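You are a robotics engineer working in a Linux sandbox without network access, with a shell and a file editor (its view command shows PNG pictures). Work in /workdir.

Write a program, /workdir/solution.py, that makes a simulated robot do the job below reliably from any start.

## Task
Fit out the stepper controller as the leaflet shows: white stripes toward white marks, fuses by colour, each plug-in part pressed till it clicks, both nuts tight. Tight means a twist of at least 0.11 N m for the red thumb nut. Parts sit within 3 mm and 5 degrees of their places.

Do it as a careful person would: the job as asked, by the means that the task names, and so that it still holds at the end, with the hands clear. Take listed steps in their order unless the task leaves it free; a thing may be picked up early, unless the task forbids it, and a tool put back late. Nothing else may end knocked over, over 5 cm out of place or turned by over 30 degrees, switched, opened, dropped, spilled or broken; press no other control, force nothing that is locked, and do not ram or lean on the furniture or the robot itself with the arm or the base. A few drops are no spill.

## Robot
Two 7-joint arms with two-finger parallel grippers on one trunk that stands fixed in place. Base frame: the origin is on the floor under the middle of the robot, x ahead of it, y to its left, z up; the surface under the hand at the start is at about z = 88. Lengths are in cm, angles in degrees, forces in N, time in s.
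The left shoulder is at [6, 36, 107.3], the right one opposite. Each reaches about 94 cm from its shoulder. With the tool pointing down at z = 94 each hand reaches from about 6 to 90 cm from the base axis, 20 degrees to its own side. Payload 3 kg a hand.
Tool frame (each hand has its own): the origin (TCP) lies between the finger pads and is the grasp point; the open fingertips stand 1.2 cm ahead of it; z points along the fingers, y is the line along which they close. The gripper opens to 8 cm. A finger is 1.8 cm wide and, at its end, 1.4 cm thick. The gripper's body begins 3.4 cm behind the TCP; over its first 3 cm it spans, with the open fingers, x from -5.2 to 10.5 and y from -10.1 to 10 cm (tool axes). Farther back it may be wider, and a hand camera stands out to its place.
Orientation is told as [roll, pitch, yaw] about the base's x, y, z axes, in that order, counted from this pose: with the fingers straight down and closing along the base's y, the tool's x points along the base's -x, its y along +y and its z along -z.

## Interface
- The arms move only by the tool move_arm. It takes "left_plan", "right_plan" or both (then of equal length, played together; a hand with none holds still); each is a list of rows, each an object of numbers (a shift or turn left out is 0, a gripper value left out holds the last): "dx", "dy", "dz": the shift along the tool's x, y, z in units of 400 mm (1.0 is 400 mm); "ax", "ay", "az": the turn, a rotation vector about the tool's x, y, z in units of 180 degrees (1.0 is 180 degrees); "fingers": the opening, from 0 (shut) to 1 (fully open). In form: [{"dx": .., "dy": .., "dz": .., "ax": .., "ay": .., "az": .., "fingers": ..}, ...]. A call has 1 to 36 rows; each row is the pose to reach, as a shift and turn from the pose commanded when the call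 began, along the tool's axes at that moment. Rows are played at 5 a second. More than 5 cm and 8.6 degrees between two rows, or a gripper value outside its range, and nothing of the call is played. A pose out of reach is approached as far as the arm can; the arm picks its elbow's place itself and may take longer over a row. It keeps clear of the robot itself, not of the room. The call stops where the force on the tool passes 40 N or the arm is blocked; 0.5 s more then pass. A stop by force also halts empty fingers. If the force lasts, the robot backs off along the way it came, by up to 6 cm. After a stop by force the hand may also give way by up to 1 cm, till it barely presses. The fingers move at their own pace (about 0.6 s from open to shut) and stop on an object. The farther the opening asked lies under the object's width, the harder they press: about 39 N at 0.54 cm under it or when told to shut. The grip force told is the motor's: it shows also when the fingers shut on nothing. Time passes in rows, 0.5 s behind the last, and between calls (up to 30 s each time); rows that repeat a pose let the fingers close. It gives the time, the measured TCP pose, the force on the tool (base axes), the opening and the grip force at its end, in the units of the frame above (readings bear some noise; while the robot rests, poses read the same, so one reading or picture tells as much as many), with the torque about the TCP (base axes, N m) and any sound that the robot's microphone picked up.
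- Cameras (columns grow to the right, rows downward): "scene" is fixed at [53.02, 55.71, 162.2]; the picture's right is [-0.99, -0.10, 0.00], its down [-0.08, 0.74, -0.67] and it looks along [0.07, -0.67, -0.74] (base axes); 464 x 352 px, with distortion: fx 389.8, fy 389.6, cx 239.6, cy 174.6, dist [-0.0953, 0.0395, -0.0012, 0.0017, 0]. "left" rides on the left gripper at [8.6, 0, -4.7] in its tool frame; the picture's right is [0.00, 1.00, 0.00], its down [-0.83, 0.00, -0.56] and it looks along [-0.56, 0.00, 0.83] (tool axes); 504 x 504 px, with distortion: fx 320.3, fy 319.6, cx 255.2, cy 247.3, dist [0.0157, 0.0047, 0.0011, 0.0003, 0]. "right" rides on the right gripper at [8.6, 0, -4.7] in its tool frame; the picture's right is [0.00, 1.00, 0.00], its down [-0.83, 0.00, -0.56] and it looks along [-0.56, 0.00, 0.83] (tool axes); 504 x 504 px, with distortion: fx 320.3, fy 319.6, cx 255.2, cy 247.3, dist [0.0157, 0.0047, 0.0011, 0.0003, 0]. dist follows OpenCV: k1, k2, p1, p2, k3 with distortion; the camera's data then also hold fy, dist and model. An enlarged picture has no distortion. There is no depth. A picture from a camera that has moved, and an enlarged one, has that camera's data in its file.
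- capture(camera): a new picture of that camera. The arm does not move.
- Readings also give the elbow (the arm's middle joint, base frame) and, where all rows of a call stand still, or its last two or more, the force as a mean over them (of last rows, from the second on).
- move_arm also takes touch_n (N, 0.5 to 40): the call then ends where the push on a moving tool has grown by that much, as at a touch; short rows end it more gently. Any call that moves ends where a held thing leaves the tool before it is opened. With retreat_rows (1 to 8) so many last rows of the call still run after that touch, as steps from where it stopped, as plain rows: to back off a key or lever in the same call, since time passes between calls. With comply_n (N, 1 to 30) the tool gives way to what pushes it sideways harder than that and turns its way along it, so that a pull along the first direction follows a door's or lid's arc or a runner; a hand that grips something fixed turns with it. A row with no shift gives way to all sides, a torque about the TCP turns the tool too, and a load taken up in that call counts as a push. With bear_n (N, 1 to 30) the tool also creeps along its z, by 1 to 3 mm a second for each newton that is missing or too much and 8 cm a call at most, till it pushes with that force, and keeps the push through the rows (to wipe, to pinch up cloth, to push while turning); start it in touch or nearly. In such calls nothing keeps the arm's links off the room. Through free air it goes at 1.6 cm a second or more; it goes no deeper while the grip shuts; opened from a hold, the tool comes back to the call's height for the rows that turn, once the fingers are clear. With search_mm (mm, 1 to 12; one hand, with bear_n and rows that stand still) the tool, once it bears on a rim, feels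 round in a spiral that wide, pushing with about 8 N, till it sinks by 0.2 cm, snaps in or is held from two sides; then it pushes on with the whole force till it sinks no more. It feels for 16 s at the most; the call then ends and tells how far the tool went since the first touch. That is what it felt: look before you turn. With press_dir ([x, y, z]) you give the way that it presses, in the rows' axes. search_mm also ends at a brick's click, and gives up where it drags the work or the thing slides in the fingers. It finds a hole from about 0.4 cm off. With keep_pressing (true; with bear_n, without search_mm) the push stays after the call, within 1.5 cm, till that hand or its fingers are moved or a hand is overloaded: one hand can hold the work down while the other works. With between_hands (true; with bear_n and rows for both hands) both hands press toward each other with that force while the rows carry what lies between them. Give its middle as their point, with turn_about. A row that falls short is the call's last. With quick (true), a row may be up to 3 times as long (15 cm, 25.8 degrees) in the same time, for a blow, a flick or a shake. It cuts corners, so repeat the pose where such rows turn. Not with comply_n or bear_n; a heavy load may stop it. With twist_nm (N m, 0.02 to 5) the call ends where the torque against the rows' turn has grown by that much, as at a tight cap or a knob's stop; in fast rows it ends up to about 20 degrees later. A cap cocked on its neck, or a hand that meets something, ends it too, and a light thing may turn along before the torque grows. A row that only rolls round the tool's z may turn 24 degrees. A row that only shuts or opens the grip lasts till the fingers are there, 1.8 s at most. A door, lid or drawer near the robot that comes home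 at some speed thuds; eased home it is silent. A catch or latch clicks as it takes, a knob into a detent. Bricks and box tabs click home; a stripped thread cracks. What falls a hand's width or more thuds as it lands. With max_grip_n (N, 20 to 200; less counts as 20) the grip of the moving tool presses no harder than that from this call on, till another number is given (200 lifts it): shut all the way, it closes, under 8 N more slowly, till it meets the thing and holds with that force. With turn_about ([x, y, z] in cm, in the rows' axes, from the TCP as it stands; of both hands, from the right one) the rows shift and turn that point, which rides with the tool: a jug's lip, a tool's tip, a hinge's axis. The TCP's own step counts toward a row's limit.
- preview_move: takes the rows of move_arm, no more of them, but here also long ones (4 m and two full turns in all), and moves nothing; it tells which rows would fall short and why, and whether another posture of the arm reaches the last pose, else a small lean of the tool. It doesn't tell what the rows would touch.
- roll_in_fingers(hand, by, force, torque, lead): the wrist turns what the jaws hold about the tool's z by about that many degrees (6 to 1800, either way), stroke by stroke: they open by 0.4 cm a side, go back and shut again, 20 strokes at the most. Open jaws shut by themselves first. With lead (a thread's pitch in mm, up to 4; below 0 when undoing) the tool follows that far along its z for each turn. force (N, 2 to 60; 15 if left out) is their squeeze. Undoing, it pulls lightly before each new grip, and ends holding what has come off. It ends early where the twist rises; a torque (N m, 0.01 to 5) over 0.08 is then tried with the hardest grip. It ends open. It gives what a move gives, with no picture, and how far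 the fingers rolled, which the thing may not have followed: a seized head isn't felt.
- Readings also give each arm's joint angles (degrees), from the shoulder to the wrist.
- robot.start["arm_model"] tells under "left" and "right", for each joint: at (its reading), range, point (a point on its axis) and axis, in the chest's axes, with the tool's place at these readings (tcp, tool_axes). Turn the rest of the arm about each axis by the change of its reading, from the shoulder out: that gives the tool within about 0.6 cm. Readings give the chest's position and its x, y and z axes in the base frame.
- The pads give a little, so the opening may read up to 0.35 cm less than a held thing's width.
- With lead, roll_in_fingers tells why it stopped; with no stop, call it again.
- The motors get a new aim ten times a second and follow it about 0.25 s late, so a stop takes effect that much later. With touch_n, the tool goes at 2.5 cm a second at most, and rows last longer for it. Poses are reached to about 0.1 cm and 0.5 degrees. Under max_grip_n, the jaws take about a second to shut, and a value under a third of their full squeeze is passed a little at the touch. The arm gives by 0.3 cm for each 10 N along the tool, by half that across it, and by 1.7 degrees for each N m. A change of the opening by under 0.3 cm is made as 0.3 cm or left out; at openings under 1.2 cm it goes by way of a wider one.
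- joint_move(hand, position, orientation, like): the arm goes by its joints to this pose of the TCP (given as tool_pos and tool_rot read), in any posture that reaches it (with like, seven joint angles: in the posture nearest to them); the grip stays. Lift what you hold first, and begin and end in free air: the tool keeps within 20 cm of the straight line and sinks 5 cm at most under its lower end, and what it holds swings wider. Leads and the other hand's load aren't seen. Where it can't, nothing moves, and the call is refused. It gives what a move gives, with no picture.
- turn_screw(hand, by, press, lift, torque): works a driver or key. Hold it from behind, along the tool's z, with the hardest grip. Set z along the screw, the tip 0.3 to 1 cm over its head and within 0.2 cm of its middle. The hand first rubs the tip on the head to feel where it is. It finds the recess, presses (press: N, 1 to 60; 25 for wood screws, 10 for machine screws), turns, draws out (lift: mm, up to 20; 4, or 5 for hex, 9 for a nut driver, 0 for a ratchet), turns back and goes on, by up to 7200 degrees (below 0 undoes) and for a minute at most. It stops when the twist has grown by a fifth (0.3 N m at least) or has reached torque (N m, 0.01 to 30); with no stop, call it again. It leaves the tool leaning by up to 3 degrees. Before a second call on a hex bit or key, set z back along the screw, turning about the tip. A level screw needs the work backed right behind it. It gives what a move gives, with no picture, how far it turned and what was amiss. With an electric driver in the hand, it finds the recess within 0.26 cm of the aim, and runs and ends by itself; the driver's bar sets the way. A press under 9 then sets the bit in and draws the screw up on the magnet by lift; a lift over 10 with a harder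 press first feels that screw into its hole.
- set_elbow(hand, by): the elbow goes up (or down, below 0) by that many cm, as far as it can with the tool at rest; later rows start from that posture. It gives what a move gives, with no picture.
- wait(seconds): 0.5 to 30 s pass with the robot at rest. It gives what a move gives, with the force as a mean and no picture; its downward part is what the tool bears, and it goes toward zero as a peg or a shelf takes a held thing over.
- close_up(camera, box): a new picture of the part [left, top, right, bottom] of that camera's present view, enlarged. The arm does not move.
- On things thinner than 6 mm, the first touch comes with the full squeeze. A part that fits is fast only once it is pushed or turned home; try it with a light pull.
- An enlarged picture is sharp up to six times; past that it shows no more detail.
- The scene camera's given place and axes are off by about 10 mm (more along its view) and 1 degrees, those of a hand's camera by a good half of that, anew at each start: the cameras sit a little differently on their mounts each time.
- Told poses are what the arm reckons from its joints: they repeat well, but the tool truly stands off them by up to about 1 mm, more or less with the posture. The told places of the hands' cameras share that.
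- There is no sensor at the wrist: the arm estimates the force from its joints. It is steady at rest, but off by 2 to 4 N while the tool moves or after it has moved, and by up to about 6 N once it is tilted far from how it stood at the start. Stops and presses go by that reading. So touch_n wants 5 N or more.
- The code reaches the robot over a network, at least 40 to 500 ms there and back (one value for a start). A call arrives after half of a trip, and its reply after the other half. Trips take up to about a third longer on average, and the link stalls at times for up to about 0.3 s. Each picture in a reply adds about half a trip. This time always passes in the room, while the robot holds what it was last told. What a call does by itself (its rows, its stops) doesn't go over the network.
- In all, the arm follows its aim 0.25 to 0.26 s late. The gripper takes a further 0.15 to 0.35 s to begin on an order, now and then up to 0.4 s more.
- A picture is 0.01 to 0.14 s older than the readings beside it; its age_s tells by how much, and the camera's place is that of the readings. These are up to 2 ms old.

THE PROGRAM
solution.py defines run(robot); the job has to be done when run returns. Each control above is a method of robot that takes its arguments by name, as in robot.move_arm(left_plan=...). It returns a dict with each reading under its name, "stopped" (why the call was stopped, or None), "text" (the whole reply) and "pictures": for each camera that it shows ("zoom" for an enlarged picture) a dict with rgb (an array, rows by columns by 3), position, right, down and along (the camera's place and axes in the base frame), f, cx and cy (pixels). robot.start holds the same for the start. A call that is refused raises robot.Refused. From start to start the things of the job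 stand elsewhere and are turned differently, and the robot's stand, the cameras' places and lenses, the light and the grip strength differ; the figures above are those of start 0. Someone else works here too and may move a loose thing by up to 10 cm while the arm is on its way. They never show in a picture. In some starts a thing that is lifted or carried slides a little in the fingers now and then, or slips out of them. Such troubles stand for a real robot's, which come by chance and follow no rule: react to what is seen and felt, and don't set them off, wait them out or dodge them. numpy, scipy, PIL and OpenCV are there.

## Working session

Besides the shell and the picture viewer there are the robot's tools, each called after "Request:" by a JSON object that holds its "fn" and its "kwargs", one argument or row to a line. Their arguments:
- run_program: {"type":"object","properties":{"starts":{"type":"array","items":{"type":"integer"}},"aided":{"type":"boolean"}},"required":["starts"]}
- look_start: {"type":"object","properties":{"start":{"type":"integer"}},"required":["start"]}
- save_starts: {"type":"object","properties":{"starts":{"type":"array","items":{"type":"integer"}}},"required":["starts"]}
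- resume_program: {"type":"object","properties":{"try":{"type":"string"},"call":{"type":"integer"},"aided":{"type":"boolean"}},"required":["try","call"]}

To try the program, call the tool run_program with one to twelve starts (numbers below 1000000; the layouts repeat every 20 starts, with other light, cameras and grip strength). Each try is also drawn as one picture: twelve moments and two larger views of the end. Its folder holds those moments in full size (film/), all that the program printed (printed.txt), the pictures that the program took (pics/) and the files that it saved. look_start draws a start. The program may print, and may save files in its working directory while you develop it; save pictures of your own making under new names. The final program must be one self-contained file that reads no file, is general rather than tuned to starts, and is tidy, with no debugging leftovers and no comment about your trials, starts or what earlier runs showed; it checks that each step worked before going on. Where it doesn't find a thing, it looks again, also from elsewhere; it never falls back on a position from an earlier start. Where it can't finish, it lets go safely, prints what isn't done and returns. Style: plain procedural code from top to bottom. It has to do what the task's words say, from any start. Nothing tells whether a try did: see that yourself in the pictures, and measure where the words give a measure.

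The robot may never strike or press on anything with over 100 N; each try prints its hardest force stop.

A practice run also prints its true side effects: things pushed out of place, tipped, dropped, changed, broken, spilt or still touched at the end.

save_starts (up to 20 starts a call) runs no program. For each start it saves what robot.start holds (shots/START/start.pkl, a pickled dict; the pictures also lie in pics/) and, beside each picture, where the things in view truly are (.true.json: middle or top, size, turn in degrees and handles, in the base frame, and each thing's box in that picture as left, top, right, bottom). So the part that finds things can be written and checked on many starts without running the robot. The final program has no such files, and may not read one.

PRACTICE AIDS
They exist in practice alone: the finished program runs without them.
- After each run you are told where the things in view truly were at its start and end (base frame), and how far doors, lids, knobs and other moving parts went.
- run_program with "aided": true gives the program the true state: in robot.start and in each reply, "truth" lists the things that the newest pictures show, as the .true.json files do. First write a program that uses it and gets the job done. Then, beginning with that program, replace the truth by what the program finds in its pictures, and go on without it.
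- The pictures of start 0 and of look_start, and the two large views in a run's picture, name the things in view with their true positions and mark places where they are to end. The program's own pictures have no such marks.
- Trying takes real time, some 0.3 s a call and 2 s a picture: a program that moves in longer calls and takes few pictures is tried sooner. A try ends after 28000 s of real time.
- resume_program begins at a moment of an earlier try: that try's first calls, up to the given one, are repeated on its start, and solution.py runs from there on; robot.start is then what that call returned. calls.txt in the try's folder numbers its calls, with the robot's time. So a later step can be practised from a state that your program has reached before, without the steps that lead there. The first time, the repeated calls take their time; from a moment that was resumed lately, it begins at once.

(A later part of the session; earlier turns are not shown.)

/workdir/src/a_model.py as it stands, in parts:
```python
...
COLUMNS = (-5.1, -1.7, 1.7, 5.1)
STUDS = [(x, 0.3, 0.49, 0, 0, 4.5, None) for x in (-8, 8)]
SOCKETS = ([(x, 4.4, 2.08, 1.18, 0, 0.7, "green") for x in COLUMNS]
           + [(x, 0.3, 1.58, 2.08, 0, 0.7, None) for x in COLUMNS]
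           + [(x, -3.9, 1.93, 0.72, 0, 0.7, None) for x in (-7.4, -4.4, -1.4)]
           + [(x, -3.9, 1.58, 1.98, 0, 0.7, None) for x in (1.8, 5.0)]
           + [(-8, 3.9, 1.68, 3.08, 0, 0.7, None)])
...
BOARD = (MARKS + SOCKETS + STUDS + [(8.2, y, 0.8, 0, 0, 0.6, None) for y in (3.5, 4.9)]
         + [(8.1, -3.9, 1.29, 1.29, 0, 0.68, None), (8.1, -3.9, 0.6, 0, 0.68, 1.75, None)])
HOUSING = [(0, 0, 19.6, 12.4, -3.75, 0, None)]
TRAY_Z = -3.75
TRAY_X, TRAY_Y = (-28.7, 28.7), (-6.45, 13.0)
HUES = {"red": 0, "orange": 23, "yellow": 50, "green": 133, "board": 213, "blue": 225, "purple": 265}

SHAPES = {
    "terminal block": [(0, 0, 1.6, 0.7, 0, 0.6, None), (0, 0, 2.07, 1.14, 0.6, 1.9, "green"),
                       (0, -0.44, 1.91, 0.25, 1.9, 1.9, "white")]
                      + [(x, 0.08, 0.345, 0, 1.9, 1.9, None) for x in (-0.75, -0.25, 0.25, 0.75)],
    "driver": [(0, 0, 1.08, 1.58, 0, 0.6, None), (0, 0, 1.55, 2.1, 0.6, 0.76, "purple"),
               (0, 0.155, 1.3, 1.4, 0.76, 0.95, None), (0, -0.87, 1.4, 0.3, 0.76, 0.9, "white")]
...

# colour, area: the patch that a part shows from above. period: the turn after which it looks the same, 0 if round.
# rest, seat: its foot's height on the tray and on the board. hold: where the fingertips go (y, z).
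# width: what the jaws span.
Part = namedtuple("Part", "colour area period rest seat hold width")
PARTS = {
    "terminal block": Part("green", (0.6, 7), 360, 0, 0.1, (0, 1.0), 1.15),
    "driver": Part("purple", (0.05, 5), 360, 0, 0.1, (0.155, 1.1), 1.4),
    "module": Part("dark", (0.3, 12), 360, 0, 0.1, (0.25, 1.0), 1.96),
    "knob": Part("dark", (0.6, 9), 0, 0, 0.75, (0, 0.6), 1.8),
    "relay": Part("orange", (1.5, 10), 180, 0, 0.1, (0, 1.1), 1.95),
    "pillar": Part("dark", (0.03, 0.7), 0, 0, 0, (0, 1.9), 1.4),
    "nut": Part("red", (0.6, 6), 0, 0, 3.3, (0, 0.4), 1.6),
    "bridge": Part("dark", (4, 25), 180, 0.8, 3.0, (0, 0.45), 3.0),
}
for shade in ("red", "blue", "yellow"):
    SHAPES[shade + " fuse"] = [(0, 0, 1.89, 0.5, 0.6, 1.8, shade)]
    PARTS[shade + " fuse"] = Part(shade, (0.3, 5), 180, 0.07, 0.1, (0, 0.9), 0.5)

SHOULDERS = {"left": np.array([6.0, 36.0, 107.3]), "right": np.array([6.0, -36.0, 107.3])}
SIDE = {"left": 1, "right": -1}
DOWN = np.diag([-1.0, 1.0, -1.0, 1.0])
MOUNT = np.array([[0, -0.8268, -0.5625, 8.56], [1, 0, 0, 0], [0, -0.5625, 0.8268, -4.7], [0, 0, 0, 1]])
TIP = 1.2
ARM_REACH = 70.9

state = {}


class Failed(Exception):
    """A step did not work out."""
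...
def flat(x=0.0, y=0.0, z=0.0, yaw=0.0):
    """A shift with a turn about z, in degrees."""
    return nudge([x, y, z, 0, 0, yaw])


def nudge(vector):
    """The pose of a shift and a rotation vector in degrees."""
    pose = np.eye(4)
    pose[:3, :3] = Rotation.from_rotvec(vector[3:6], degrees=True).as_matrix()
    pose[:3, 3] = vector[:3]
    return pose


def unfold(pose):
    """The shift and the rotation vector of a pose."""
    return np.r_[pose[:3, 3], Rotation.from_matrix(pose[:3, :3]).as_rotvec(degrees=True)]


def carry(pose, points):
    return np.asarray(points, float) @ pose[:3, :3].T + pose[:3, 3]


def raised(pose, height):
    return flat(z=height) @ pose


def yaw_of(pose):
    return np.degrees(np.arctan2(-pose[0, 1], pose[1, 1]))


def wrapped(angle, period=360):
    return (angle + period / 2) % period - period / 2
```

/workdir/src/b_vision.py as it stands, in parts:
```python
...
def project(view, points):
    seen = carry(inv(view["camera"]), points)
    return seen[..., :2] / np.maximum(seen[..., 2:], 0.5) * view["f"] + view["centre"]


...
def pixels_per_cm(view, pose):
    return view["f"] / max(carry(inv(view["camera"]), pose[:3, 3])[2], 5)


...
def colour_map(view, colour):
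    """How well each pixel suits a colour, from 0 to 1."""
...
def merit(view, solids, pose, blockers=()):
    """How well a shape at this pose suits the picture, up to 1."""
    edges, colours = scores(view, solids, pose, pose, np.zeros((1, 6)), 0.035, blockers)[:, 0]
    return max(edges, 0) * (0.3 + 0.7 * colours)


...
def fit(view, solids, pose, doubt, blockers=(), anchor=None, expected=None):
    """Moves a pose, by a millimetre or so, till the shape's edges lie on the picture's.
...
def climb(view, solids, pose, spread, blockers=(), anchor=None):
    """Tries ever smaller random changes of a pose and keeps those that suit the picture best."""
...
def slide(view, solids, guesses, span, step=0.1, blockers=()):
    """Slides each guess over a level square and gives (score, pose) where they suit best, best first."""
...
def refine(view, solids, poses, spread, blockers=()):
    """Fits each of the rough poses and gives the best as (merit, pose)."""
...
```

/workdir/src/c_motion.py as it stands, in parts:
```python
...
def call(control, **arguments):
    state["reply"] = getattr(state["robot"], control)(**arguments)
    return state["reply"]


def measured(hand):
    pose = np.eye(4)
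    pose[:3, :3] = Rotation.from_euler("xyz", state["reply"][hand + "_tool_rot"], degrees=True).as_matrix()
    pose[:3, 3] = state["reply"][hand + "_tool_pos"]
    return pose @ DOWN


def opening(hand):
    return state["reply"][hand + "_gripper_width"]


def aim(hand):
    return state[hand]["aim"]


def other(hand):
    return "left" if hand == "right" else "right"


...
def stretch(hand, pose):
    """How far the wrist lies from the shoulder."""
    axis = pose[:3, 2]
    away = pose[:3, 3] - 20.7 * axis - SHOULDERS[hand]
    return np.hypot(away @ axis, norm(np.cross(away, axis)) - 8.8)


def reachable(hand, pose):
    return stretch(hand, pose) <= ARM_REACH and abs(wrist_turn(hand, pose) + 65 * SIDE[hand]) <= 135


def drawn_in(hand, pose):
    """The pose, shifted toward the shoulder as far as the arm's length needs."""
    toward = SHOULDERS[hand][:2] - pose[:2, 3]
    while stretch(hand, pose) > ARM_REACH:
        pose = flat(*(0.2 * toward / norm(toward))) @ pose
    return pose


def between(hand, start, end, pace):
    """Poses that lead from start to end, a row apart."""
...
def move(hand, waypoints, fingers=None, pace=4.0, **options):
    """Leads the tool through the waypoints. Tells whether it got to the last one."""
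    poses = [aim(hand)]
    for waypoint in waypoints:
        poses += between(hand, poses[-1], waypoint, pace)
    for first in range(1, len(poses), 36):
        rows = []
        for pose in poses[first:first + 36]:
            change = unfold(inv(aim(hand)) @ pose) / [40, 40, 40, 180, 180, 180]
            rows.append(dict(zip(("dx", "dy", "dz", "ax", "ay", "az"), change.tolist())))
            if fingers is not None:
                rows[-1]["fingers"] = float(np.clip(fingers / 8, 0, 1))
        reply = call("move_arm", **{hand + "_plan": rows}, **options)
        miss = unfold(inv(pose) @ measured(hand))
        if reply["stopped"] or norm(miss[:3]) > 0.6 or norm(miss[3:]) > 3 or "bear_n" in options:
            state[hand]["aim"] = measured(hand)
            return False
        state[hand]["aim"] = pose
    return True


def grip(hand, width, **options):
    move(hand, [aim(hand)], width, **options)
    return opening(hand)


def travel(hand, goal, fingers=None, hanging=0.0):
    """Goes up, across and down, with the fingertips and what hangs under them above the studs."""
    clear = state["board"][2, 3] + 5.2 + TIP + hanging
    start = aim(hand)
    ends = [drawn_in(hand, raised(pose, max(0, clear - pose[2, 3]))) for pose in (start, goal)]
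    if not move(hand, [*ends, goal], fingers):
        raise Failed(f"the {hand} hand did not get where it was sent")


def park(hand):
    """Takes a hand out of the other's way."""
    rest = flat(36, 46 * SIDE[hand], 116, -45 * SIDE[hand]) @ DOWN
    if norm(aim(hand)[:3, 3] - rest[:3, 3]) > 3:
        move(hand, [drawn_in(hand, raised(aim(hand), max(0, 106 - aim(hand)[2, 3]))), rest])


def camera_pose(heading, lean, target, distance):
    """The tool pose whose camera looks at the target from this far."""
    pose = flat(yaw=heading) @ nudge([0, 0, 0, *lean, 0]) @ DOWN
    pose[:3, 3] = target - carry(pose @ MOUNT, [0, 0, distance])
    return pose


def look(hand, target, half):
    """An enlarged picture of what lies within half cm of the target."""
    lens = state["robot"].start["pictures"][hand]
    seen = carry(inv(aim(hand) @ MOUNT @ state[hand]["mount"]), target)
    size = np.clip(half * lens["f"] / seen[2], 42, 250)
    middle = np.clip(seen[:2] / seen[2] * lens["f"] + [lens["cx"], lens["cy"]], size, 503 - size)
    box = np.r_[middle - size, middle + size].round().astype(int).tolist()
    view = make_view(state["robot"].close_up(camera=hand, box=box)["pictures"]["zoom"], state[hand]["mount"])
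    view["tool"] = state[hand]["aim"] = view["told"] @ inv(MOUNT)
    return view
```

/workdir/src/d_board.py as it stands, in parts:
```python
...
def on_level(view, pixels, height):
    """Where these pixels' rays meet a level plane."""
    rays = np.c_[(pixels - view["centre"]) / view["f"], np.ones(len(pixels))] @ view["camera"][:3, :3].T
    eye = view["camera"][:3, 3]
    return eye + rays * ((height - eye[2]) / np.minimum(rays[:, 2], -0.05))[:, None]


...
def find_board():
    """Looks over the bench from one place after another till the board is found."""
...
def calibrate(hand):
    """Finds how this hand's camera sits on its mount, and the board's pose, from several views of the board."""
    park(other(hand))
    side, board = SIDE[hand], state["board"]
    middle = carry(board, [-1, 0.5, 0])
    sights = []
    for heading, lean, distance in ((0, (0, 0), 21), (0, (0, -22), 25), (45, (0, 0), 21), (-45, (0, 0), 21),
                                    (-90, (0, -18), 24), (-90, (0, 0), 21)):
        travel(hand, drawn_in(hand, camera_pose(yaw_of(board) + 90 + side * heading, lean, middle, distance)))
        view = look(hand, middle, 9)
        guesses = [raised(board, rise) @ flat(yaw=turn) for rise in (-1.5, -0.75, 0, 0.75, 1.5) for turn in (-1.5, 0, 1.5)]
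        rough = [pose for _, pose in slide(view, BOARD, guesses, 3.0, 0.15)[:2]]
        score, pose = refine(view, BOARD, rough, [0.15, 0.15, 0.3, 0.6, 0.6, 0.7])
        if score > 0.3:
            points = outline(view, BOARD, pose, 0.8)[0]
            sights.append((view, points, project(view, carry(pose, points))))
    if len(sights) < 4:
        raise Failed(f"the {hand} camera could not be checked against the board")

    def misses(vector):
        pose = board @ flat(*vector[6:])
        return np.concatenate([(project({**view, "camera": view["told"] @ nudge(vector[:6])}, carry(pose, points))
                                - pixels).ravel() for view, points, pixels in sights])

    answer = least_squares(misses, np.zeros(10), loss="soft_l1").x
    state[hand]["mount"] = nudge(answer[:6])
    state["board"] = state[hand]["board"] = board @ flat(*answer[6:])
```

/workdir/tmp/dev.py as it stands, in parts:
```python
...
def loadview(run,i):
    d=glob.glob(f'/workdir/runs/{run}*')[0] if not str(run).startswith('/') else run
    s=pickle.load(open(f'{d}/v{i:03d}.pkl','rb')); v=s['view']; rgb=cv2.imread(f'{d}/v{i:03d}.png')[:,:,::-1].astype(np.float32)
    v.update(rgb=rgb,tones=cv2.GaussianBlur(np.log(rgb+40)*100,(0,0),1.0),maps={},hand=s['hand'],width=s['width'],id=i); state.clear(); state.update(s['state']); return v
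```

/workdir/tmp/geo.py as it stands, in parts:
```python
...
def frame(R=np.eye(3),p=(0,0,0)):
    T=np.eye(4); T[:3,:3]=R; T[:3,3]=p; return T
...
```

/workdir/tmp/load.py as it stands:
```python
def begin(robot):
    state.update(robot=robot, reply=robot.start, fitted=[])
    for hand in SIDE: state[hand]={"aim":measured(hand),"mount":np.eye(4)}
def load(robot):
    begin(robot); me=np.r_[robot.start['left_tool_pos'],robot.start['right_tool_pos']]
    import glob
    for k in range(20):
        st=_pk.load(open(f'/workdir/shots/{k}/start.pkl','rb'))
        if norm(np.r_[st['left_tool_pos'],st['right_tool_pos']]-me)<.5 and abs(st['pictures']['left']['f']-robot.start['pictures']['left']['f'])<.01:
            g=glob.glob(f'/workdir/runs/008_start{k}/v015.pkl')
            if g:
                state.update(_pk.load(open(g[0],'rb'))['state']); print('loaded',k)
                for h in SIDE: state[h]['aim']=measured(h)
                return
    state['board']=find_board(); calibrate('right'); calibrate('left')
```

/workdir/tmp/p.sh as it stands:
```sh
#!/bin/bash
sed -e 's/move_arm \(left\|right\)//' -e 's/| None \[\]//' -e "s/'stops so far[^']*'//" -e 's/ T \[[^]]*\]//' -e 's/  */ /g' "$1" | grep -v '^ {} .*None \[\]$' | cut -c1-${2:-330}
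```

```bash
cd /workdir
python3 - <<'E'
s=open('/workdir/src/a_model.py').read()
a=s.index('# colour, area:'); b=s.index('SHOULDERS =')
s=s[:a]+'''# colour, area: the patch that a part shows from above. period: the turn after which it looks the same, 0 if round.
# rest: its foot's height on the tray. entry: how far above its seat it first meets the board's counterpart.
# hold: where the fingertips go (x, y, z). widths: what the jaws span along its y and its x.
Part = namedtuple("Part", "colour area period rest entry hold widths")
PARTS = {
    "terminal block": Part("green", (0.6, 7), 360, 0, 0.65, (0, 0, 1.0), (1.15, 2.07)),
    "driver": Part("purple", (0.05, 5), 360, 0, 0.65, (0, 0.155, 1.1), (1.4, 1.3)),
    "relay": Part("orange", (1.5, 10), 180, 0, 0.65, (0, 0, 1.1), (1.95, 1.55)),
    "nut": Part("red", (0.6, 6), 0, 0, 1.3, (0, 0, 0.4), (1.6, 1.6)),
    "red fuse": Part("red", (0.3, 5), 180, 0.07, 0.65, (0, 0, 0.9), (0.5, 1.89)),
    "blue fuse": Part("blue", (0.3, 5), 180, 0.07, 0.65, (0, 0, 0.9), (0.5, 1.89)),
    "yellow fuse": Part("yellow", (0.3, 5), 180, 0.07, 0.65, (0, 0, 0.9), (0.5, 1.89)),
    "pillar": Part("dark", (0.03, 0.7), 0, 0, 4.6, (0, 0, 1.8), (1.4, 1.4)),
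    "knob": Part("dark", (0.6, 9), 0, 0, 1.2, (0, 0, 0.6), (1.8, 1.8)),
    "module": Part("dark", (0.3, 12), 360, 0, 0.65, (0, 0.25, 1.1), (1.96, 1.46)),
    "bridge": Part("dark", (4, 25), 180, 0.8, 1.6, (3.4, 0, 0.55), (3.0, 3.0)),
}

# The leaflet's steps: each part with its seat (x, y, z) on the board.
STEPS = ([("terminal block", (x, 4.4, 0.1)) for x in COLUMNS[::-1]]
         + [("knob", (8.1, -3.9, 0.72)), ("module", (-8, 3.9, 0.1))]
         + [("driver", (x, 0.3, 0.1)) for x in COLUMNS[::-1]]
         + [("red fuse", (-7.4, -3.9, 0.1)), ("blue fuse", (-4.4, -3.9, 0.1)), ("yellow fuse", (-1.4, -3.9, 0.1))]
         + [("relay", (x, -3.9, 0.1)) for x in (1.8, 5.0)]
         + [("pillar", (x, 0.3, 0)) for x in (8, -8)]
         + [("bridge", (0, 0.3, 3.0))]
         + [("nut", (x, 0.3, 3.3)) for x in (-8, 8)])

'''+s[b:]
s=s.replace('''

# colour, area''','''
for shade in ("red", "blue", "yellow"):
    SHAPES[shade + " fuse"] = [(0, 0, 1.89, 0.5, 0.6, 1.8, shade)]

# colour, area''')
s=s.replace('''TRAY_Z = -3.75
TRAY_X, TRAY_Y = (-28.7, 28.7), (-6.45, 13.0)
''','''TRAY_X, TRAY_Y, TRAY_Z, TABLE_Z = 28.7, (-6.45, 13.0), -3.75, -6.15
TRAY = [(0, sum(TRAY_Y) / 2, 2 * TRAY_X, TRAY_Y[1] - TRAY_Y[0], TABLE_Z, TRAY_Z, None)]
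''')
open('/workdir/src/a_model.py','w').write(s)

s=open('/workdir/src/c_motion.py').read()
s=s.replace('''def measured(hand):
    pose = np.eye(4)
    pose[:3, :3] = Rotation.from_euler("xyz", state["reply"][hand + "_tool_rot"], degrees=True).as_matrix()
    pose[:3, 3] = state["reply"][hand + "_tool_pos"]
    return pose @ DOWN
''','''def reading(hand):
    pose = np.eye(4)
    pose[:3, :3] = Rotation.from_euler("xyz", state["reply"][hand + "_tool_rot"], degrees=True).as_matrix()
    pose[:3, 3] = state["reply"][hand + "_tool_pos"]
    return pose @ DOWN


def measured(hand):
    """The tool's pose as read, less the offset that the reading had at the last picture."""
    return reading(hand) @ state[hand]["offset"]


def heard(sound):
    return any(line.startswith("heard") and sound in line for line in state["reply"]["text"].splitlines())
''')
s=s.replace('''        poses += between(hand, poses[-1], waypoint, pace)
''','''        poses += between(hand, poses[-1], waypoint, pace)
    poses += [poses[-1]] * (0 if "bear_n" in options else 3)
''')
s=s.replace('''    """Leads the tool through the waypoints. Tells whether it got to the last one."""''','''    """Leads the tool through the waypoints and lets it come to rest. Tells whether it got to the last one."""''')
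s=s.replace('''    view["tool"] = state[hand]["aim"] = view["told"] @ inv(MOUNT)
''','''    view["tool"] = state[hand]["aim"] = view["told"] @ inv(MOUNT)
    state[hand]["offset"] = inv(reading(hand)) @ view["tool"]
''')
s=s.replace('''def travel(hand, goal, fingers=None, hanging=0.0):
    """Goes up, across and down, with the fingertips and what hangs under them above the studs."""
    clear = state["board"][2, 3] + 5.2 + TIP + hanging
    start = aim(hand)
    ends = [drawn_in(hand, raised(pose, max(0, clear - pose[2, 3]))) for pose in (start, goal)]
    if not move(hand, [*ends, goal], fingers):
        raise Failed(f"the {hand} hand did not get where it was sent")
''','''def travel(hand, goal, fingers=None, hanging=TIP, pace=4.0):
    """Goes up, across and down, with what hangs so far under the tool's point above the studs."""
    clear = tray_of(hand)[2, 3] + 5.2 + hanging
    ends = [drawn_in(hand, raised(pose, max(0, clear - pose[2, 3]))) for pose in (aim(hand), goal)]
    if not move(hand, [*ends, goal], fingers, pace):
        raise Failed(f"the {hand} hand did not get where it was sent")
''')
s=s.replace('''def other(hand):''','''def tray_of(hand):
    """The tray's frame as this hand sees it: the pose that the board had at first."""
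    return state[hand]["tray"]


def board_of(hand):
    return tray_of(hand) @ state["drift"]


def other(hand):''')
open('/workdir/src/c_motion.py','w').write(s)

s=open('/workdir/src/d_board.py').read()
s=s.replace('side, board = SIDE[hand], state["board"]','side, board = SIDE[hand], tray_of(hand)')
s=s.replace('''    state["board"] = state[hand]["board"] = board @ flat(*answer[6:])''','''    state[hand]["tray"] = board @ flat(*answer[6:])''')
open('/workdir/src/d_board.py','w').write(s)
E
cat > src/e_search.py <<'E'
# ---------------------------------------------------------------- finding the loose parts

def fittings(board):
    """The controller and all that is on it, as (pose, solids)."""
    return [(board, HOUSING + SOCKETS + STUDS)] + [(board @ seat, SHAPES[kind]) for kind, seat in state["fitted"]]


def fingers_of(hand):
    """The two fingers, as (pose, solids)."""
    half = opening(hand) / 2
    return (aim(hand), [(0, side * (half + thick / 2 - 0.04), 2.0, thick, top, tip, None)
                        for side in (-1, 1) for thick, top, tip in ((1.6, -0.6, TIP), (2.7, -6, -0.6))])


def apart(first, second):
    return norm(first[:2, 3] - second[:2, 3])


def patches(view, hand, kind):
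    """Poses on the tray under the patches that have this part's colour."""
    part, tray = PARTS[kind], tray_of(hand)
    floor = tray[2, 3] + TRAY_Z
    scale = pixels_per_cm(view, flat(*on_level(view, view["size"][None] / 2, floor)[0]))
    painted = (colour_map(view, part.colour) > 0.4).astype(np.uint8)
    corners = [(x, y, z) for x in (-10, 10) for y in (-6.4, 6.4) for z in (TRAY_Z, 0.7)]
    cv2.fillConvexPoly(painted, cv2.convexHull(project(view, carry(board_of(hand), corners)).astype(np.int32)), 0)
    merged = cv2.dilate(painted, np.ones((int(scale * (1.2 if kind == "driver" else 0.1)) + 1,) * 2, np.uint8))
    count, labels, _, middles = cv2.connectedComponentsWithStats(merged)
    areas = np.bincount(labels.ravel(), painted.ravel(), count) / scale ** 2
    level = floor + part.rest + (3.0 if kind == "pillar" else 1.0)
    places = carry(inv(tray), on_level(view, middles[1:], level))
    return [tray @ flat(x, y, TRAY_Z + part.rest) for (x, y, _), area in zip(places, areas[1:])
            if part.area[0] < area < part.area[1] and abs(x) < TRAY_X + 0.5 and TRAY_Y[0] - 0.5 < y < TRAY_Y[1] + 0.5]


def match(view, hand, kind, seed):
    """The best pose for an upright part near the seed, as (merit, pose)."""
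    solids, part = SHAPES[kind], PARTS[kind]
    blockers = [fingers_of(hand), *fittings(board_of(hand))]
    guesses = [seed @ flat(yaw=turn) for turn in np.arange(0, max(part.period, 1), 10)]
    if kind == "bridge":
        guesses = [seed @ flat(yaw=turn) @ flat(x) for turn in range(-90, 90, 3) for x in (-3.4, 3.4)]
    tries = []
    for _, pose in slide(view, solids, guesses, 0.9, 0.1, blockers):
        if len(tries) < 3 and all(abs(wrapped(yaw_of(pose) - yaw_of(known), part.period or 1)) > 40 for known in tries):
            tries.append(pose)
    turn = 0 if not part.period else 1.5 if kind == "bridge" else 4
    return refine(view, solids, tries, [0.08, 0.08, 0.02, 0, 0, turn], blockers)


def wanted(kind):
    """How many parts of this kind are still to be fitted but not known on the tray."""
    return (sum(name == kind for name, _ in STEPS) - sum(name == kind for name, _ in state["fitted"])
            - sum(name == kind for name, _ in state["loose"]))


def note_parts(view, hand, kinds, middle, reach):
    """Adds what a picture shows of these kinds around the middle to the known loose parts."""
    tray = tray_of(hand)
    for kind in kinds:
        for seed in patches(view, hand, kind) if wanted(kind) > 0 else ():
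            known = [tray @ pose for _, pose in state["loose"]]
            if abs(carry(inv(tray), seed[:3, 3])[:2] - middle).max() > reach or wanted(kind) <= 0 or any(
                    apart(seed, pose) < 1.3 for pose in known):
                continue
            score, pose = match(view, hand, kind, seed)
            if score > 0.42 and all(apart(pose, place) > 1.0 for place in known):
                state["loose"].append((kind, inv(tray) @ pose))


def survey(kinds, first=(0, 0)):
    """Looks over the tray, beginning near the given place, till no part of these kinds is missing."""
    small = [kind for kind in kinds if kind != "bridge"]
    for x, y in sorted([(19.3, 3.3), (-19.3, 3.3), (0, 10.5)], key=lambda place: norm(np.subtract(place, first))):
        if all(wanted(kind) <= 0 for kind in kinds):
            break
        hand = "left" if carry(tray_of("left"), [x, y, 0])[1] > 0 else "right"
        tray = tray_of(hand)
        park(other(hand))
        middle = carry(tray, [x, y, TRAY_Z + 1])
        travel(hand, drawn_in(hand, camera_pose(yaw_of(tray) + 90, (0, 8 if x else 0), middle, 25)), 8)
        if "bridge" in kinds and wanted("bridge") > 0:
            note_parts(look(hand, middle, 12), hand, ["bridge"], (x, y), 12)
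        for tile in [(x + dx, y + dy) for dx in (-4.8, 4.8) for dy in ((-4.8, 4.8) if x else (0,))]:
            if any(wanted(kind) > 0 for kind in small):
                note_parts(look(hand, carry(tray, [*tile, TRAY_Z + 1]), 6.8), hand, small, tile, 5.3)


E
cat > src/f_planning.py <<'E'
# ---------------------------------------------------------------- choosing a hand and a hold

Hold = namedtuple("Hold", "cost tool width")
Plan = namedtuple("Plan", "hand hold start end")


def hand_points(width):
    """Points on the hand's skin, with the jaws this far apart, in the tool's frame."""
    blocks = [(-2.4, 2.4, -10.2, 10.2, -9, -3.4), (-5.3, -2.4, -1.8, 1.8, -9, -4.2), (2.4, 10.6, -2.3, 2.3, -8, -3.4)]
    for side in (-1, 1):
        blocks += [(-0.95, 0.95, side * width / 2, side * (width / 2 + thick), top, tip)
                   for thick, top, tip in ((1.5, -0.6, TIP), (2.0, -1.4, -0.6), (2.55, -3.4, -1.4))]
    points = []
    for block in np.reshape(blocks, (-1, 3, 2)):
        lines = [np.linspace(*ends, int(np.ptp(ends) / 0.55) + 2) for ends in block]
        grid = np.stack(np.meshgrid(*lines), -1).reshape(-1, 3)
        points.append(grid[(grid[:, 2] == block[2, 1]) | np.isin(grid[:, 0], block[0]) | np.isin(grid[:, 1], block[1])])
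    return np.vstack(points)


def gap(points, things):
    """How near the points come to any of the things, which are (pose, solids); 2 cm at most."""
    least = 2.0
    for pose, solids in things:
        local = carry(inv(pose), points)
        for x, y, width, depth, bottom, top, _ in solids:
            near = local[(local[:, 2] < top + least) & (local[:, 2] > bottom - least)] - [x, y, 0]
            if top > bottom and len(near):
                beside = (abs(near[:, :2]) - [width / 2, depth / 2]).max(1) if depth else norm(near[:, :2], axis=1) - width / 2
                least = min(least, np.maximum(beside, np.maximum(near[:, 2] - top, bottom - near[:, 2])).min())
    return least


def obstacles():
    """All that a hand has to keep clear of, in the tray's frame."""
    return ([(np.eye(4), TRAY)] + fittings(state["drift"])
            + [(pose, SHAPES[kind]) for kind, pose in state["loose"]])


def holds(kind, turns):
    """The ways to hold a part from above, with the jaws at these turns from its y; the tool is in the part's frame."""
    part = PARTS[kind]
    x, y, z = part.hold
    leans = (0,) if kind == "nut" else (0, -5, 5, -10, 10)
    shifts = (0,) if not part.period else (0, -0.35, 0.35)
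    return [Hold(abs(lean) / 8 + 2 * abs(shift),
                 flat(x, y, z + 0.9 * np.sin(np.radians(abs(lean))), turn) @ DOWN
                 @ nudge([shift, 0, 0, 0, lean, 0]) @ flat(z=-TIP), part.widths[turn // 90 % 2])
            for turn in turns for lean in leans for shift in shifts]


def likes(kind, pose):
    """The poses in which a part looks as it does in this one, as (cost, pose)."""
    return [(0.3 * (turn > 0), pose @ flat(yaw=turn)) for turn in range(0, 360, PARTS[kind].period or 30)]


def strain(hand, hold, pose):
    """What it costs this hand to hold a part that is at this pose on the tray; None if it is out of reach."""
    tool = raised(tray_of(hand) @ pose @ hold.tool, 4.5 if pose[2, 3] < 0 else 5.3 - pose[2, 3])
    return max(0, stretch(hand, tool) - 68.5) * 0.5 if reachable(hand, tool) else None


def has_room(hold, pose, things):
    """Whether the hand is clear of the things when it holds a part at this pose, and when it opens there."""
    on_tray = pose[2, 3] < -1
    points = carry(pose @ hold.tool, hand_points(hold.width + (1.2 if on_tray else 0)))
    return gap(points, things) > (0.25 if on_tray else -0.05)


def carries(kind, start, ends, turns):
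    """The ways to carry a part from its pose to one of the ends without letting go, cheapest first."""
    things, found = obstacles(), []
    for hand in SIDE:
        for hold in holds(kind, turns):
            sides = [[(cost + effort, pose) for place in places for cost, pose in likes(kind, place)
                      for effort in [strain(hand, hold, pose)] if effort is not None] for places in ([start], ends)]
            found += [(hold.cost + first + last + abs(wrapped(yaw_of(end) - yaw_of(begin))) / 400, Plan(hand, hold, begin, end))
                      for first, begin in sides[0] for last, end in sides[1]
                      if end[2, 3] < -1 or PARTS[kind].period or abs(wrapped(yaw_of(end), 180)) < 10]
    for _, plan in sorted(found, key=lambda item: item[0]):
        if has_room(plan.hold, plan.start, things) and has_room(plan.hold, plan.end, things):
            yield plan


def free_places(kind, start):
    """Poses on bare tray where a part may be put down, the nearest first."""
    taken = [(np.eye(4), HOUSING)] + [(pose, SHAPES[name]) for name, pose in state["loose"] + state["stands"]]
    places = [flat(x, y, TRAY_Z, turn) for x in np.arange(-26, 26.1, 2) for y in np.arange(-4, 10.1, 2)
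              for turn in range(0, PARTS[kind].period or 1, 90)
              if gap(np.array([[x, y, TRAY_Z + 1.0]]), taken) > 1.99]
    return sorted(places, key=lambda pose: apart(pose, start))


def choose(kind, start, seat):
    """How to bring a part to its seat, or else to a place on the tray from where it can be brought there."""
    turns = (0, 90, 180, 270) if kind == "bridge" else (0, 180)
    for plan in carries(kind, start, [seat], turns):
        return plan
    for place in free_places(kind, start):
        if any(carries(kind, place, [seat], turns)):
            for plan in carries(kind, start, [place], (0, 90, 180, 270)):
                return plan
    raise Failed(f"no hand can bring the {kind} to its place")


E
cat > src/g_handling.py <<'E'
# ---------------------------------------------------------------- taking, carrying and fitting

def take(kind, plan):
    """Looks at a part from close by and grips it. Tells whether it was where the plan has it."""
    hand, hold = plan.hand, plan.hold
    tray = tray_of(hand)
    pose = tray @ plan.start
    park(other(hand))
    travel(hand, raised(pose @ hold.tool, 4.5), hold.width + 1.2)
    view = look(hand, carry(pose, [PARTS[kind].hold[0] / 2, 0, 1]), 9 if kind == "bridge" else 3)
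    score, seen = match(view, hand, kind, pose @ flat(*PARTS[kind].hold[:1]))
    if score < 0.35:
        return False
    seen = min((like for _, like in likes(kind, seen)), key=lambda like: abs(wrapped(yaw_of(like) - yaw_of(pose))))
    if apart(seen, pose) > 0.6 or abs(wrapped(yaw_of(seen) - yaw_of(pose))) > 8:
        state["loose"].append((kind, inv(tray) @ seen))
        return False
    tool = seen @ hold.tool
    if not (move(hand, [raised(tool, 2.5)]) and move(hand, [tool], touch_n=8)):
        raise Failed(f"the fingers met something on their way down to the {kind}")
    if abs(grip(hand, 0) - hold.width + 0.07) > 0.25:
        raise Failed(f"the {kind} is not between the fingers as it should be")
    state[hand]["held"] = inv(hold.tool)
    return True


def bring(hand, pose):
    """Carries the held part to a pose."""
    held = state[hand]["held"]
    tool = pose @ inv(held)
    travel(hand, tool, hanging=tool[2, 3] - pose[2, 3], pace=2.5)


def see_held(view, hand, kind):
    """Finds how the part sits between the fingers now."""
    solids, tool, fingers = SHAPES[kind], view["tool"], [fingers_of(hand)]
    expected = tool @ state[hand]["held"]
    level = flat(*tool[:3, 3], yaw_of(tool))
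    firm = fit(view, solids, expected, [0.03, 0.08, 0.01, 0.1, 0.1, 0.4], fingers, level)
    loose = climb(view, solids, expected, np.array([0.15, 0.03, 0.25, 0.3, 5, 0.3]), fingers, level)
    loose = fit(view, solids, loose, [0.15, 0.08, 0.3, 0.2, 8, 0.4], fingers, level, expected)
    merits = [merit(view, solids, pose, fingers) for pose in (firm, loose)]
    state[hand]["held"] = inv(tool) @ (loose if merits[1] > 1.2 * merits[0] + 0.05 else firm)
    return merits, firm, loose


def see_board(view, hand, seat, blockers):
    """Finds the board's pose near a seat: it is not fixed to the tray."""
    board = board_of(hand)
    blockers = [fingers_of(hand), *blockers, *fittings(board)[1:]]
    pose = slide(view, BOARD, [board], 0.6, 0.08, blockers)[0][1]
    pose = climb(view, BOARD, pose, np.array([0.05, 0.05, 0.03, 0.1, 0.1, 0.4]), blockers, board @ seat)
    pose = fit(view, BOARD, pose, [0.3, 0.3, 0.05, 0.1, 0.1, 1], blockers, board @ seat, board)
    score = merit(view, BOARD, pose, blockers)
    state["drift"] = flat(*(inv(tray_of(hand)) @ pose)[:2, 3], 0, yaw_of(pose) - yaw_of(tray_of(hand)))
    return score, pose


def line_up(hand, kind, seat):
    """Brings the held part over its seat, looks at both, and gives the tool's pose for the seated part."""
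    bring(hand, raised(board_of(hand) @ seat, 5.2 - seat[2, 3]))
    half = 9 if kind == "bridge" else 5.5
    view = look(hand, carry(board_of(hand) @ seat, [0, 0, 4.0 - seat[2, 3]]), half)
    see_held(view, hand, kind)
    board = see_board(view, hand, seat, [(view["tool"] @ state[hand]["held"], SHAPES[kind])])[1]
    return board @ seat @ inv(state[hand]["held"])


def bear(hand, force, rows, **options):
    """Pushes straight down with this force."""
    down = (aim(hand)[:3, :3].T @ [0, 0, -1]).tolist()
    move(hand, [aim(hand)] * rows, bear_n=force, press_dir=down, **options)


def height_over(hand, goal):
    return measured(hand)[2, 3] - goal[2, 3]


def press_home(hand, kind, goal):
    """Leads a plug into its socket and presses it till it clicks."""
    move(hand, [raised(goal, PARTS[kind].entry + 1.5)], pace=2.5)
    move(hand, [raised(goal, PARTS[kind].entry + 0.1)], touch_n=8)
    for force in (10, 18, 25, 30):
        bear(hand, force, 8)
        if not heard("snap") and height_over(hand, goal) > 0.4 and force > 10:
            bear(hand, force, 3, search_mm=3)
        if heard("snap"):
            return True
    return False


def thread_on(hand, kind, goal):
    """Lowers a part over the studs till it rests."""
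    move(hand, [raised(goal, PARTS[kind].entry + 0.4)], pace=2.5)
    move(hand, [raised(goal, 0.15)], touch_n=6)
    bear(hand, 6, 8)
    if height_over(hand, goal) > 0.3:
        bear(hand, 10, 3, search_mm=3)
    return height_over(hand, goal) < 0.3


def screw_on(hand, goal):
    """Sets a nut on its stud and turns it tight."""
    move(hand, [raised(goal, 1.8)], pace=2.5)
    move(hand, [raised(goal, 0.3)], touch_n=5)
    bear(hand, 4, 6)
    print("nut height", height_over(hand, goal))
    for _ in range(3):
        reply = call("roll_in_fingers", hand=hand, by=1800, force=15, torque=0.16, lead=0.8)
        state[hand]["aim"] = measured(hand)
        print("nut height", height_over(hand, goal))
        look(hand, carry(aim(hand), [0, 0, 1]), 3)
        if "twist" in reply["text"]:
            break
    return True


def let_go(hand, extra=0.5):
    grip(hand, opening(hand) + extra)
    move(hand, [drawn_in(hand, raised(aim(hand), 3.0))], pace=1.5)


def set_down(hand, kind, place):
    """Stands the held part on the tray."""
    pose = tray_of(hand) @ place
    bring(hand, raised(pose, 1.0))
    see_held(look(hand, carry(pose, [0, 0, 2]), 3), hand, kind)
    move(hand, [raised(pose, 0.1) @ inv(state[hand]["held"])], touch_n=6)
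    bear(hand, 4, 4)
    let_go(hand, 0.8)
    state["loose"].append((kind, place))


def fit_part(kind, seat):
    """Fetches one part and fits it."""
    last = (0, 0)
    for _ in range(6):
        if not any(name == kind for name, _ in state["loose"]):
            survey([kind], last)
        choices = [k for k, (name, _) in enumerate(state["loose"]) if name == kind]
        if not choices:
            raise Failed(f"no {kind} was found")
        pose = state["loose"].pop(min(choices, key=lambda k: apart(state["loose"][k][1], seat)))[1]
        last = pose[:2, 3]
        plan = choose(kind, pose, state["drift"] @ seat)
        if not take(kind, plan):
            continue
        hand = plan.hand
        try:
            if plan.end[2, 3] < -1:
                set_down(hand, kind, plan.end)
                continue
            end = seat @ flat(yaw=round(yaw_of(inv(state["drift"] @ seat) @ plan.end)))
            goal = line_up(hand, kind, end)
        except Failed as trouble:
            print("TROUBLE", trouble)
            last = carry(inv(tray_of(hand)), aim(hand)[:3, 3])[:2]
            grip(hand, 6)
            look(hand, aim(hand)[:3, 3] - [0, 0, 9], 8)
            continue
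        done = screw_on(hand, goal) if kind == "nut" else thread_on(hand, kind, goal) if kind in ("pillar", "bridge") else press_home(hand, kind, goal)
        print("fitted", kind, done, round(height_over(hand, goal), 2))
        let_go(hand)
        state["fitted"].append((kind, seat))
        return
    raise Failed(f"the {kind} could not be fitted")


E
cat > src/z_job.py <<'E'
# ---------------------------------------------------------------- the job

def begin(robot):
    state.clear()
    state.update(robot=robot, reply=robot.start, drift=np.eye(4), fitted=[], loose=[], stands=[])
    for hand in SIDE:
        state[hand] = {"aim": reading(hand), "offset": np.eye(4), "mount": np.eye(4)}


def prepare():
    state["right"]["tray"] = find_board()
    calibrate("right")
    state["left"]["tray"] = tray_of("right")
    calibrate("left")
    survey(list(PARTS))
    state["stands"] = [(kind, pose) for kind, pose in state["loose"] if PARTS[kind].rest]


def run(robot):
    begin(robot)
    prepare()
    for kind, seat in STEPS:
        try:
            fit_part(kind, flat(*seat))
        except Failed as trouble:
            print("Not done:", trouble)
    for hand in SIDE:
        park(hand)
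E
cat > tmp/hooks.py <<'E'


import pickle as _pk, time as _tm, os as _os
np.set_printoptions(precision=2,suppress=True,linewidth=200)
_T0=_tm.time(); _N=[0]; _C=[0]
def _wrap(name,post=None,pre=None):
    f=globals()[name]
    def g(*a,**k):
        if pre: pre(*a,**k)
        r=f(*a,**k)
        if post: post(r,*a,**k)
        return r
    globals()[name]=g
def _st(): return {k:x for k,x in state.items() if k not in('robot','reply')}
def _look_post(v,hand,*a,**k):
    _N[0]+=1; _C[0]+=1; v['id']=_N[0]
    cv2.imwrite(f'v{_N[0]:03d}.png',v['rgb'][:,:,::-1].astype(np.uint8))
    _pk.dump(dict(view={k:v[k] for k in('told','camera','f','centre','size','tool')},hand=hand,width=opening(hand),state=_st()),open(f'v{_N[0]:03d}.pkl','wb'))
    print(f'[v{_N[0]:03d}]',end=' ')
_wrap('look',_look_post)
def _call_post(r,control,**k):
    _C[0]+=1
    h=k.get('hand') or ('left' if 'left_plan' in k else 'right')
    extra=[l[:150] for l in r['text'].split('\n') if not l.startswith(('left','right','chest','clock','stops so far','stopped in'))]
    if control!='move_arm' or extra or r['stopped'] or state.get('verbose') or 'bear_n' in k:
        p=carry(inv(tray_of(h)),measured(h)[:3,3]) if 'tray' in state[h] else r[h+'_tool_pos']
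        print('   ',f'c{_C[0]}',control[:4],h[0],' '.join(f'{a}={b}' for a,b in k.items() if 'plan' not in a and a not in('hand','press_dir')),p,'F',r[h+'_contact_force'],'Tz',r[h+'_ft_torque'][2],'w',r[h+'_gripper_width'],'|',str(r['stopped'] or '').split(';')[0][:130],*extra)
_wrap('call',_call_post)
def _u(p): u=unfold(p); return f'({u[0]:.2f},{u[1]:.2f},{u[2]:.2f}|{u[3]:.1f},{u[4]:.1f},{u[5]:.1f})'
_wrap('match',lambda r,v,h,kind,seed:print(f'm {kind} {r[0]:.2f}',_u(inv(tray_of(h))@r[1])))
_wrap('calibrate',lambda r,h:print('  CAL',h,_u(state[h]['mount']),_u(tray_of(h)),f't={_tm.time()-_T0:.0f}'))
_wrap('choose',lambda r,kind,*a:print('  plan',r.hand,'hold',_u(r.hold.tool@DOWN),'from',_u(r.start),'to',_u(r.end)))
_H={}
def _held_post(r,v,h,kind):
    t=v['tool']; lv=flat(*t[:3,3],yaw_of(t)); e=t@_H['h']
    print('held',*[f'{m:.2f} '+_u(inv(lv)@p@inv(e)@lv) for m,p in zip(r[0],r[1:])],'SLID' if r[0][1]>1.2*r[0][0]+.05 else '',end=' ')
_wrap('see_held',_held_post,lambda v,h,kind:_H.update(h=state[h]['held']))
_wrap('see_board',lambda r,v,h,*a:print(f'board {r[0]:.2f}',_u(inv(tray_of(h))@r[1])))
def _fp(kind,seat):
    print(f'== {kind} {seat[:2,3]} call {_C[0]} t={_tm.time()-_T0:.0f}'); _pk.dump(_st(),open(f'c{_C[0]}.pkl','wb'))
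_wrap('fit_part',None,_fp)
E
./build.sh dev; sed -i "s/state.clear(); state.update(s\['state'\]); return v/state.clear(); state.update(s['state']); state['reply']={s['hand']+'_gripper_width':s['width']}; return v/" tmp/dev.py
cat > tmp/t4.py <<'E'
exec(open('/workdir/tmp/dev.py').read())
import json
def u(p): u=unfold(p); return f'({u[0]:.1f},{u[1]:.1f},{u[5]:.0f})'
L=[('driver',x,-4.75,a) for x,a in zip((-13.4,-18,-22.6,-27.2),(0,90,0,-90))]+[('terminal block',x,-.15,a) for x,a in zip((-13.4,-18,-22.6,-27.2),(0,0,90,0))]+[('pillar',-22.6,4.85,0),('module',-27.2,5.4,0),('yellow fuse',13.4,-4.8,0),('red fuse',18,-4.8,0),('blue fuse',22.6,-4.8,0),('knob',27.2,-4.8,0),('relay',13.4,-.2,0),('relay',18,-.2,0),('nut',22.6,-.2,0),('nut',27.2,-.2,0),('pillar',22.6,4.85,0),('bridge',0,11,0)]
for s in map(int,sys.argv[1:]):
    d=json.load(open(f'/workdir/shots/{s}/pics/000_scene.true.json'))['things']
    b=[t for t in d if t['name']=='controller base'][0]; B=flat(*b['centre'][:2],94.13,b['yaw'])
    state.clear(); state.update(drift=np.eye(4),fitted=[],loose=[(k,flat(x,y,TRAY_Z+PARTS[k].rest,a)) for k,x,y,a in L],left={'tray':B},right={'tray':B}); state['stands']=[(k,p) for k,p in state['loose'] if PARTS[k].rest]
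    print('START',s,b['centre'][:2],b['yaw'])
    for kind,seat in STEPS:
        seat=flat(*seat); ch=[k for k,(n,_) in enumerate(state['loose']) if n==kind]
        pose=state['loose'].pop(min(ch,key=lambda k:apart(state['loose'][k][1],seat)))[1]
        for _ in range(3):
            t=time.time()
            try: p=choose(kind,pose,seat)
            except Failed as e: print('  FAIL',e); break
            if p.hold.cost or p.end[2,3]<-1 or kind=='bridge' or time.time()-t>2: print('  ',kind,p.hand,u(p.start),'->',u(p.end),'hold',unfold(p.hold.tool@DOWN).round(2),f'{time.time()-t:.1f}s')
            if p.end[2,3]>-1: break
            pose=p.end
        state['fitted'].append((kind,seat))
E
export OMP_NUM_THREADS=1; timeout 500 python3 tmp/t4.py 0 1 6 9 13
```

```text
START 0 [62.9, -2.1] -92.0
   terminal block left (-13.4,-0.1,0) -> (5.1,4.4,0) hold [-0.1   0.    2.27  0.   -5.    0.  ] 0.1s
   relay right (13.4,-0.2,0) -> (1.8,-3.9,0) hold [  0.1   -0.     2.37   7.85  -0.   179.83] 0.1s
   bridge right (0.0,11.0,0) -> (0.0,0.3,0) hold [  3.4    0.     1.75  -0.    -0.   -90.  ] 0.1s
START 1 [69.1, -0.9] -89.0
   terminal block left (-13.4,-0.1,0) -> (5.1,4.4,0) hold [ -0.21   0.     2.34   0.   -10.     0.  ] 0.1s
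   relay right (13.4,-0.2,0) -> (1.8,-3.9,0) hold [  0.1   -0.     2.37   7.85  -0.   179.83] 0.1s
   bridge right (0.0,11.0,0) -> (0.0,0.3,0) hold [  3.4   -0.45   1.82   3.93   3.93 -89.94] 0.1s
START 6 [69.2, -12.0] -91.0
   terminal block left (-13.4,-0.1,0) -> (-14.0,4.0,0) hold [-0.1   0.    2.27  0.   -5.    0.  ] 3.2s
   terminal block right (-18.0,-0.1,0) -> (1.7,4.4,0) hold [ -0.56   0.     2.34 -15.69   0.   179.32] 0.1s
   terminal block right (-22.6,-0.1,90) -> (-1.7,4.4,0) hold [ -0.1    0.     2.27  -7.85   0.   179.83] 0.0s
   terminal block left (-27.2,-0.1,0) -> (-5.1,4.4,0) hold [ -0.56   0.     2.34   0.   -10.     0.  ] 0.0s
   module left (-27.2,5.4,0) -> (-8.0,3.9,0) hold [-0.1   0.25  2.37  0.   -5.    0.  ] 0.0s
   relay right (13.4,-0.2,0) -> (1.8,-3.9,0) hold [  0.1   -0.     2.37   7.85  -0.   179.83] 0.1s
   bridge right (0.0,11.0,0) -> (0.0,0.3,0) hold [  3.4    0.     1.75  -0.    -0.   -90.  ] 0.2s
START 9 [67.9, 9.3] -90.0
   terminal block left (-13.4,-0.1,0) -> (5.1,4.4,0) hold [-0.1   0.    2.27  0.   -5.    0.  ] 0.0s
   red fuse left (18.0,-4.8,0) -> (-7.4,-3.9,0) hold [0.1  0.   2.17 0.   5.   0.  ] 0.1s
   relay right (13.4,-0.2,0) -> (1.8,-3.9,0) hold [  0.1   -0.     2.37   7.85  -0.   179.83] 0.1s
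   bridge left (0.0,11.0,180) -> (0.0,0.3,180) hold [ 3.4   0.    1.75  0.    0.   90.  ] 0.1s
START 13 [58.6, 12.5] -91.0
   terminal block left (-13.4,-0.1,0) -> (5.1,4.4,0) hold [-0.1   0.    2.27  0.   -5.    0.  ] 0.1s
   relay right (13.4,-0.2,0) -> (1.8,-3.9,0) hold [  0.1   -0.     2.37   7.85  -0.   179.83] 0.2s
   bridge left (0.0,11.0,0) -> (0.0,0.3,0) hold [  3.4    0.     1.75  -0.    -0.   -90.  ] 0.1s
```

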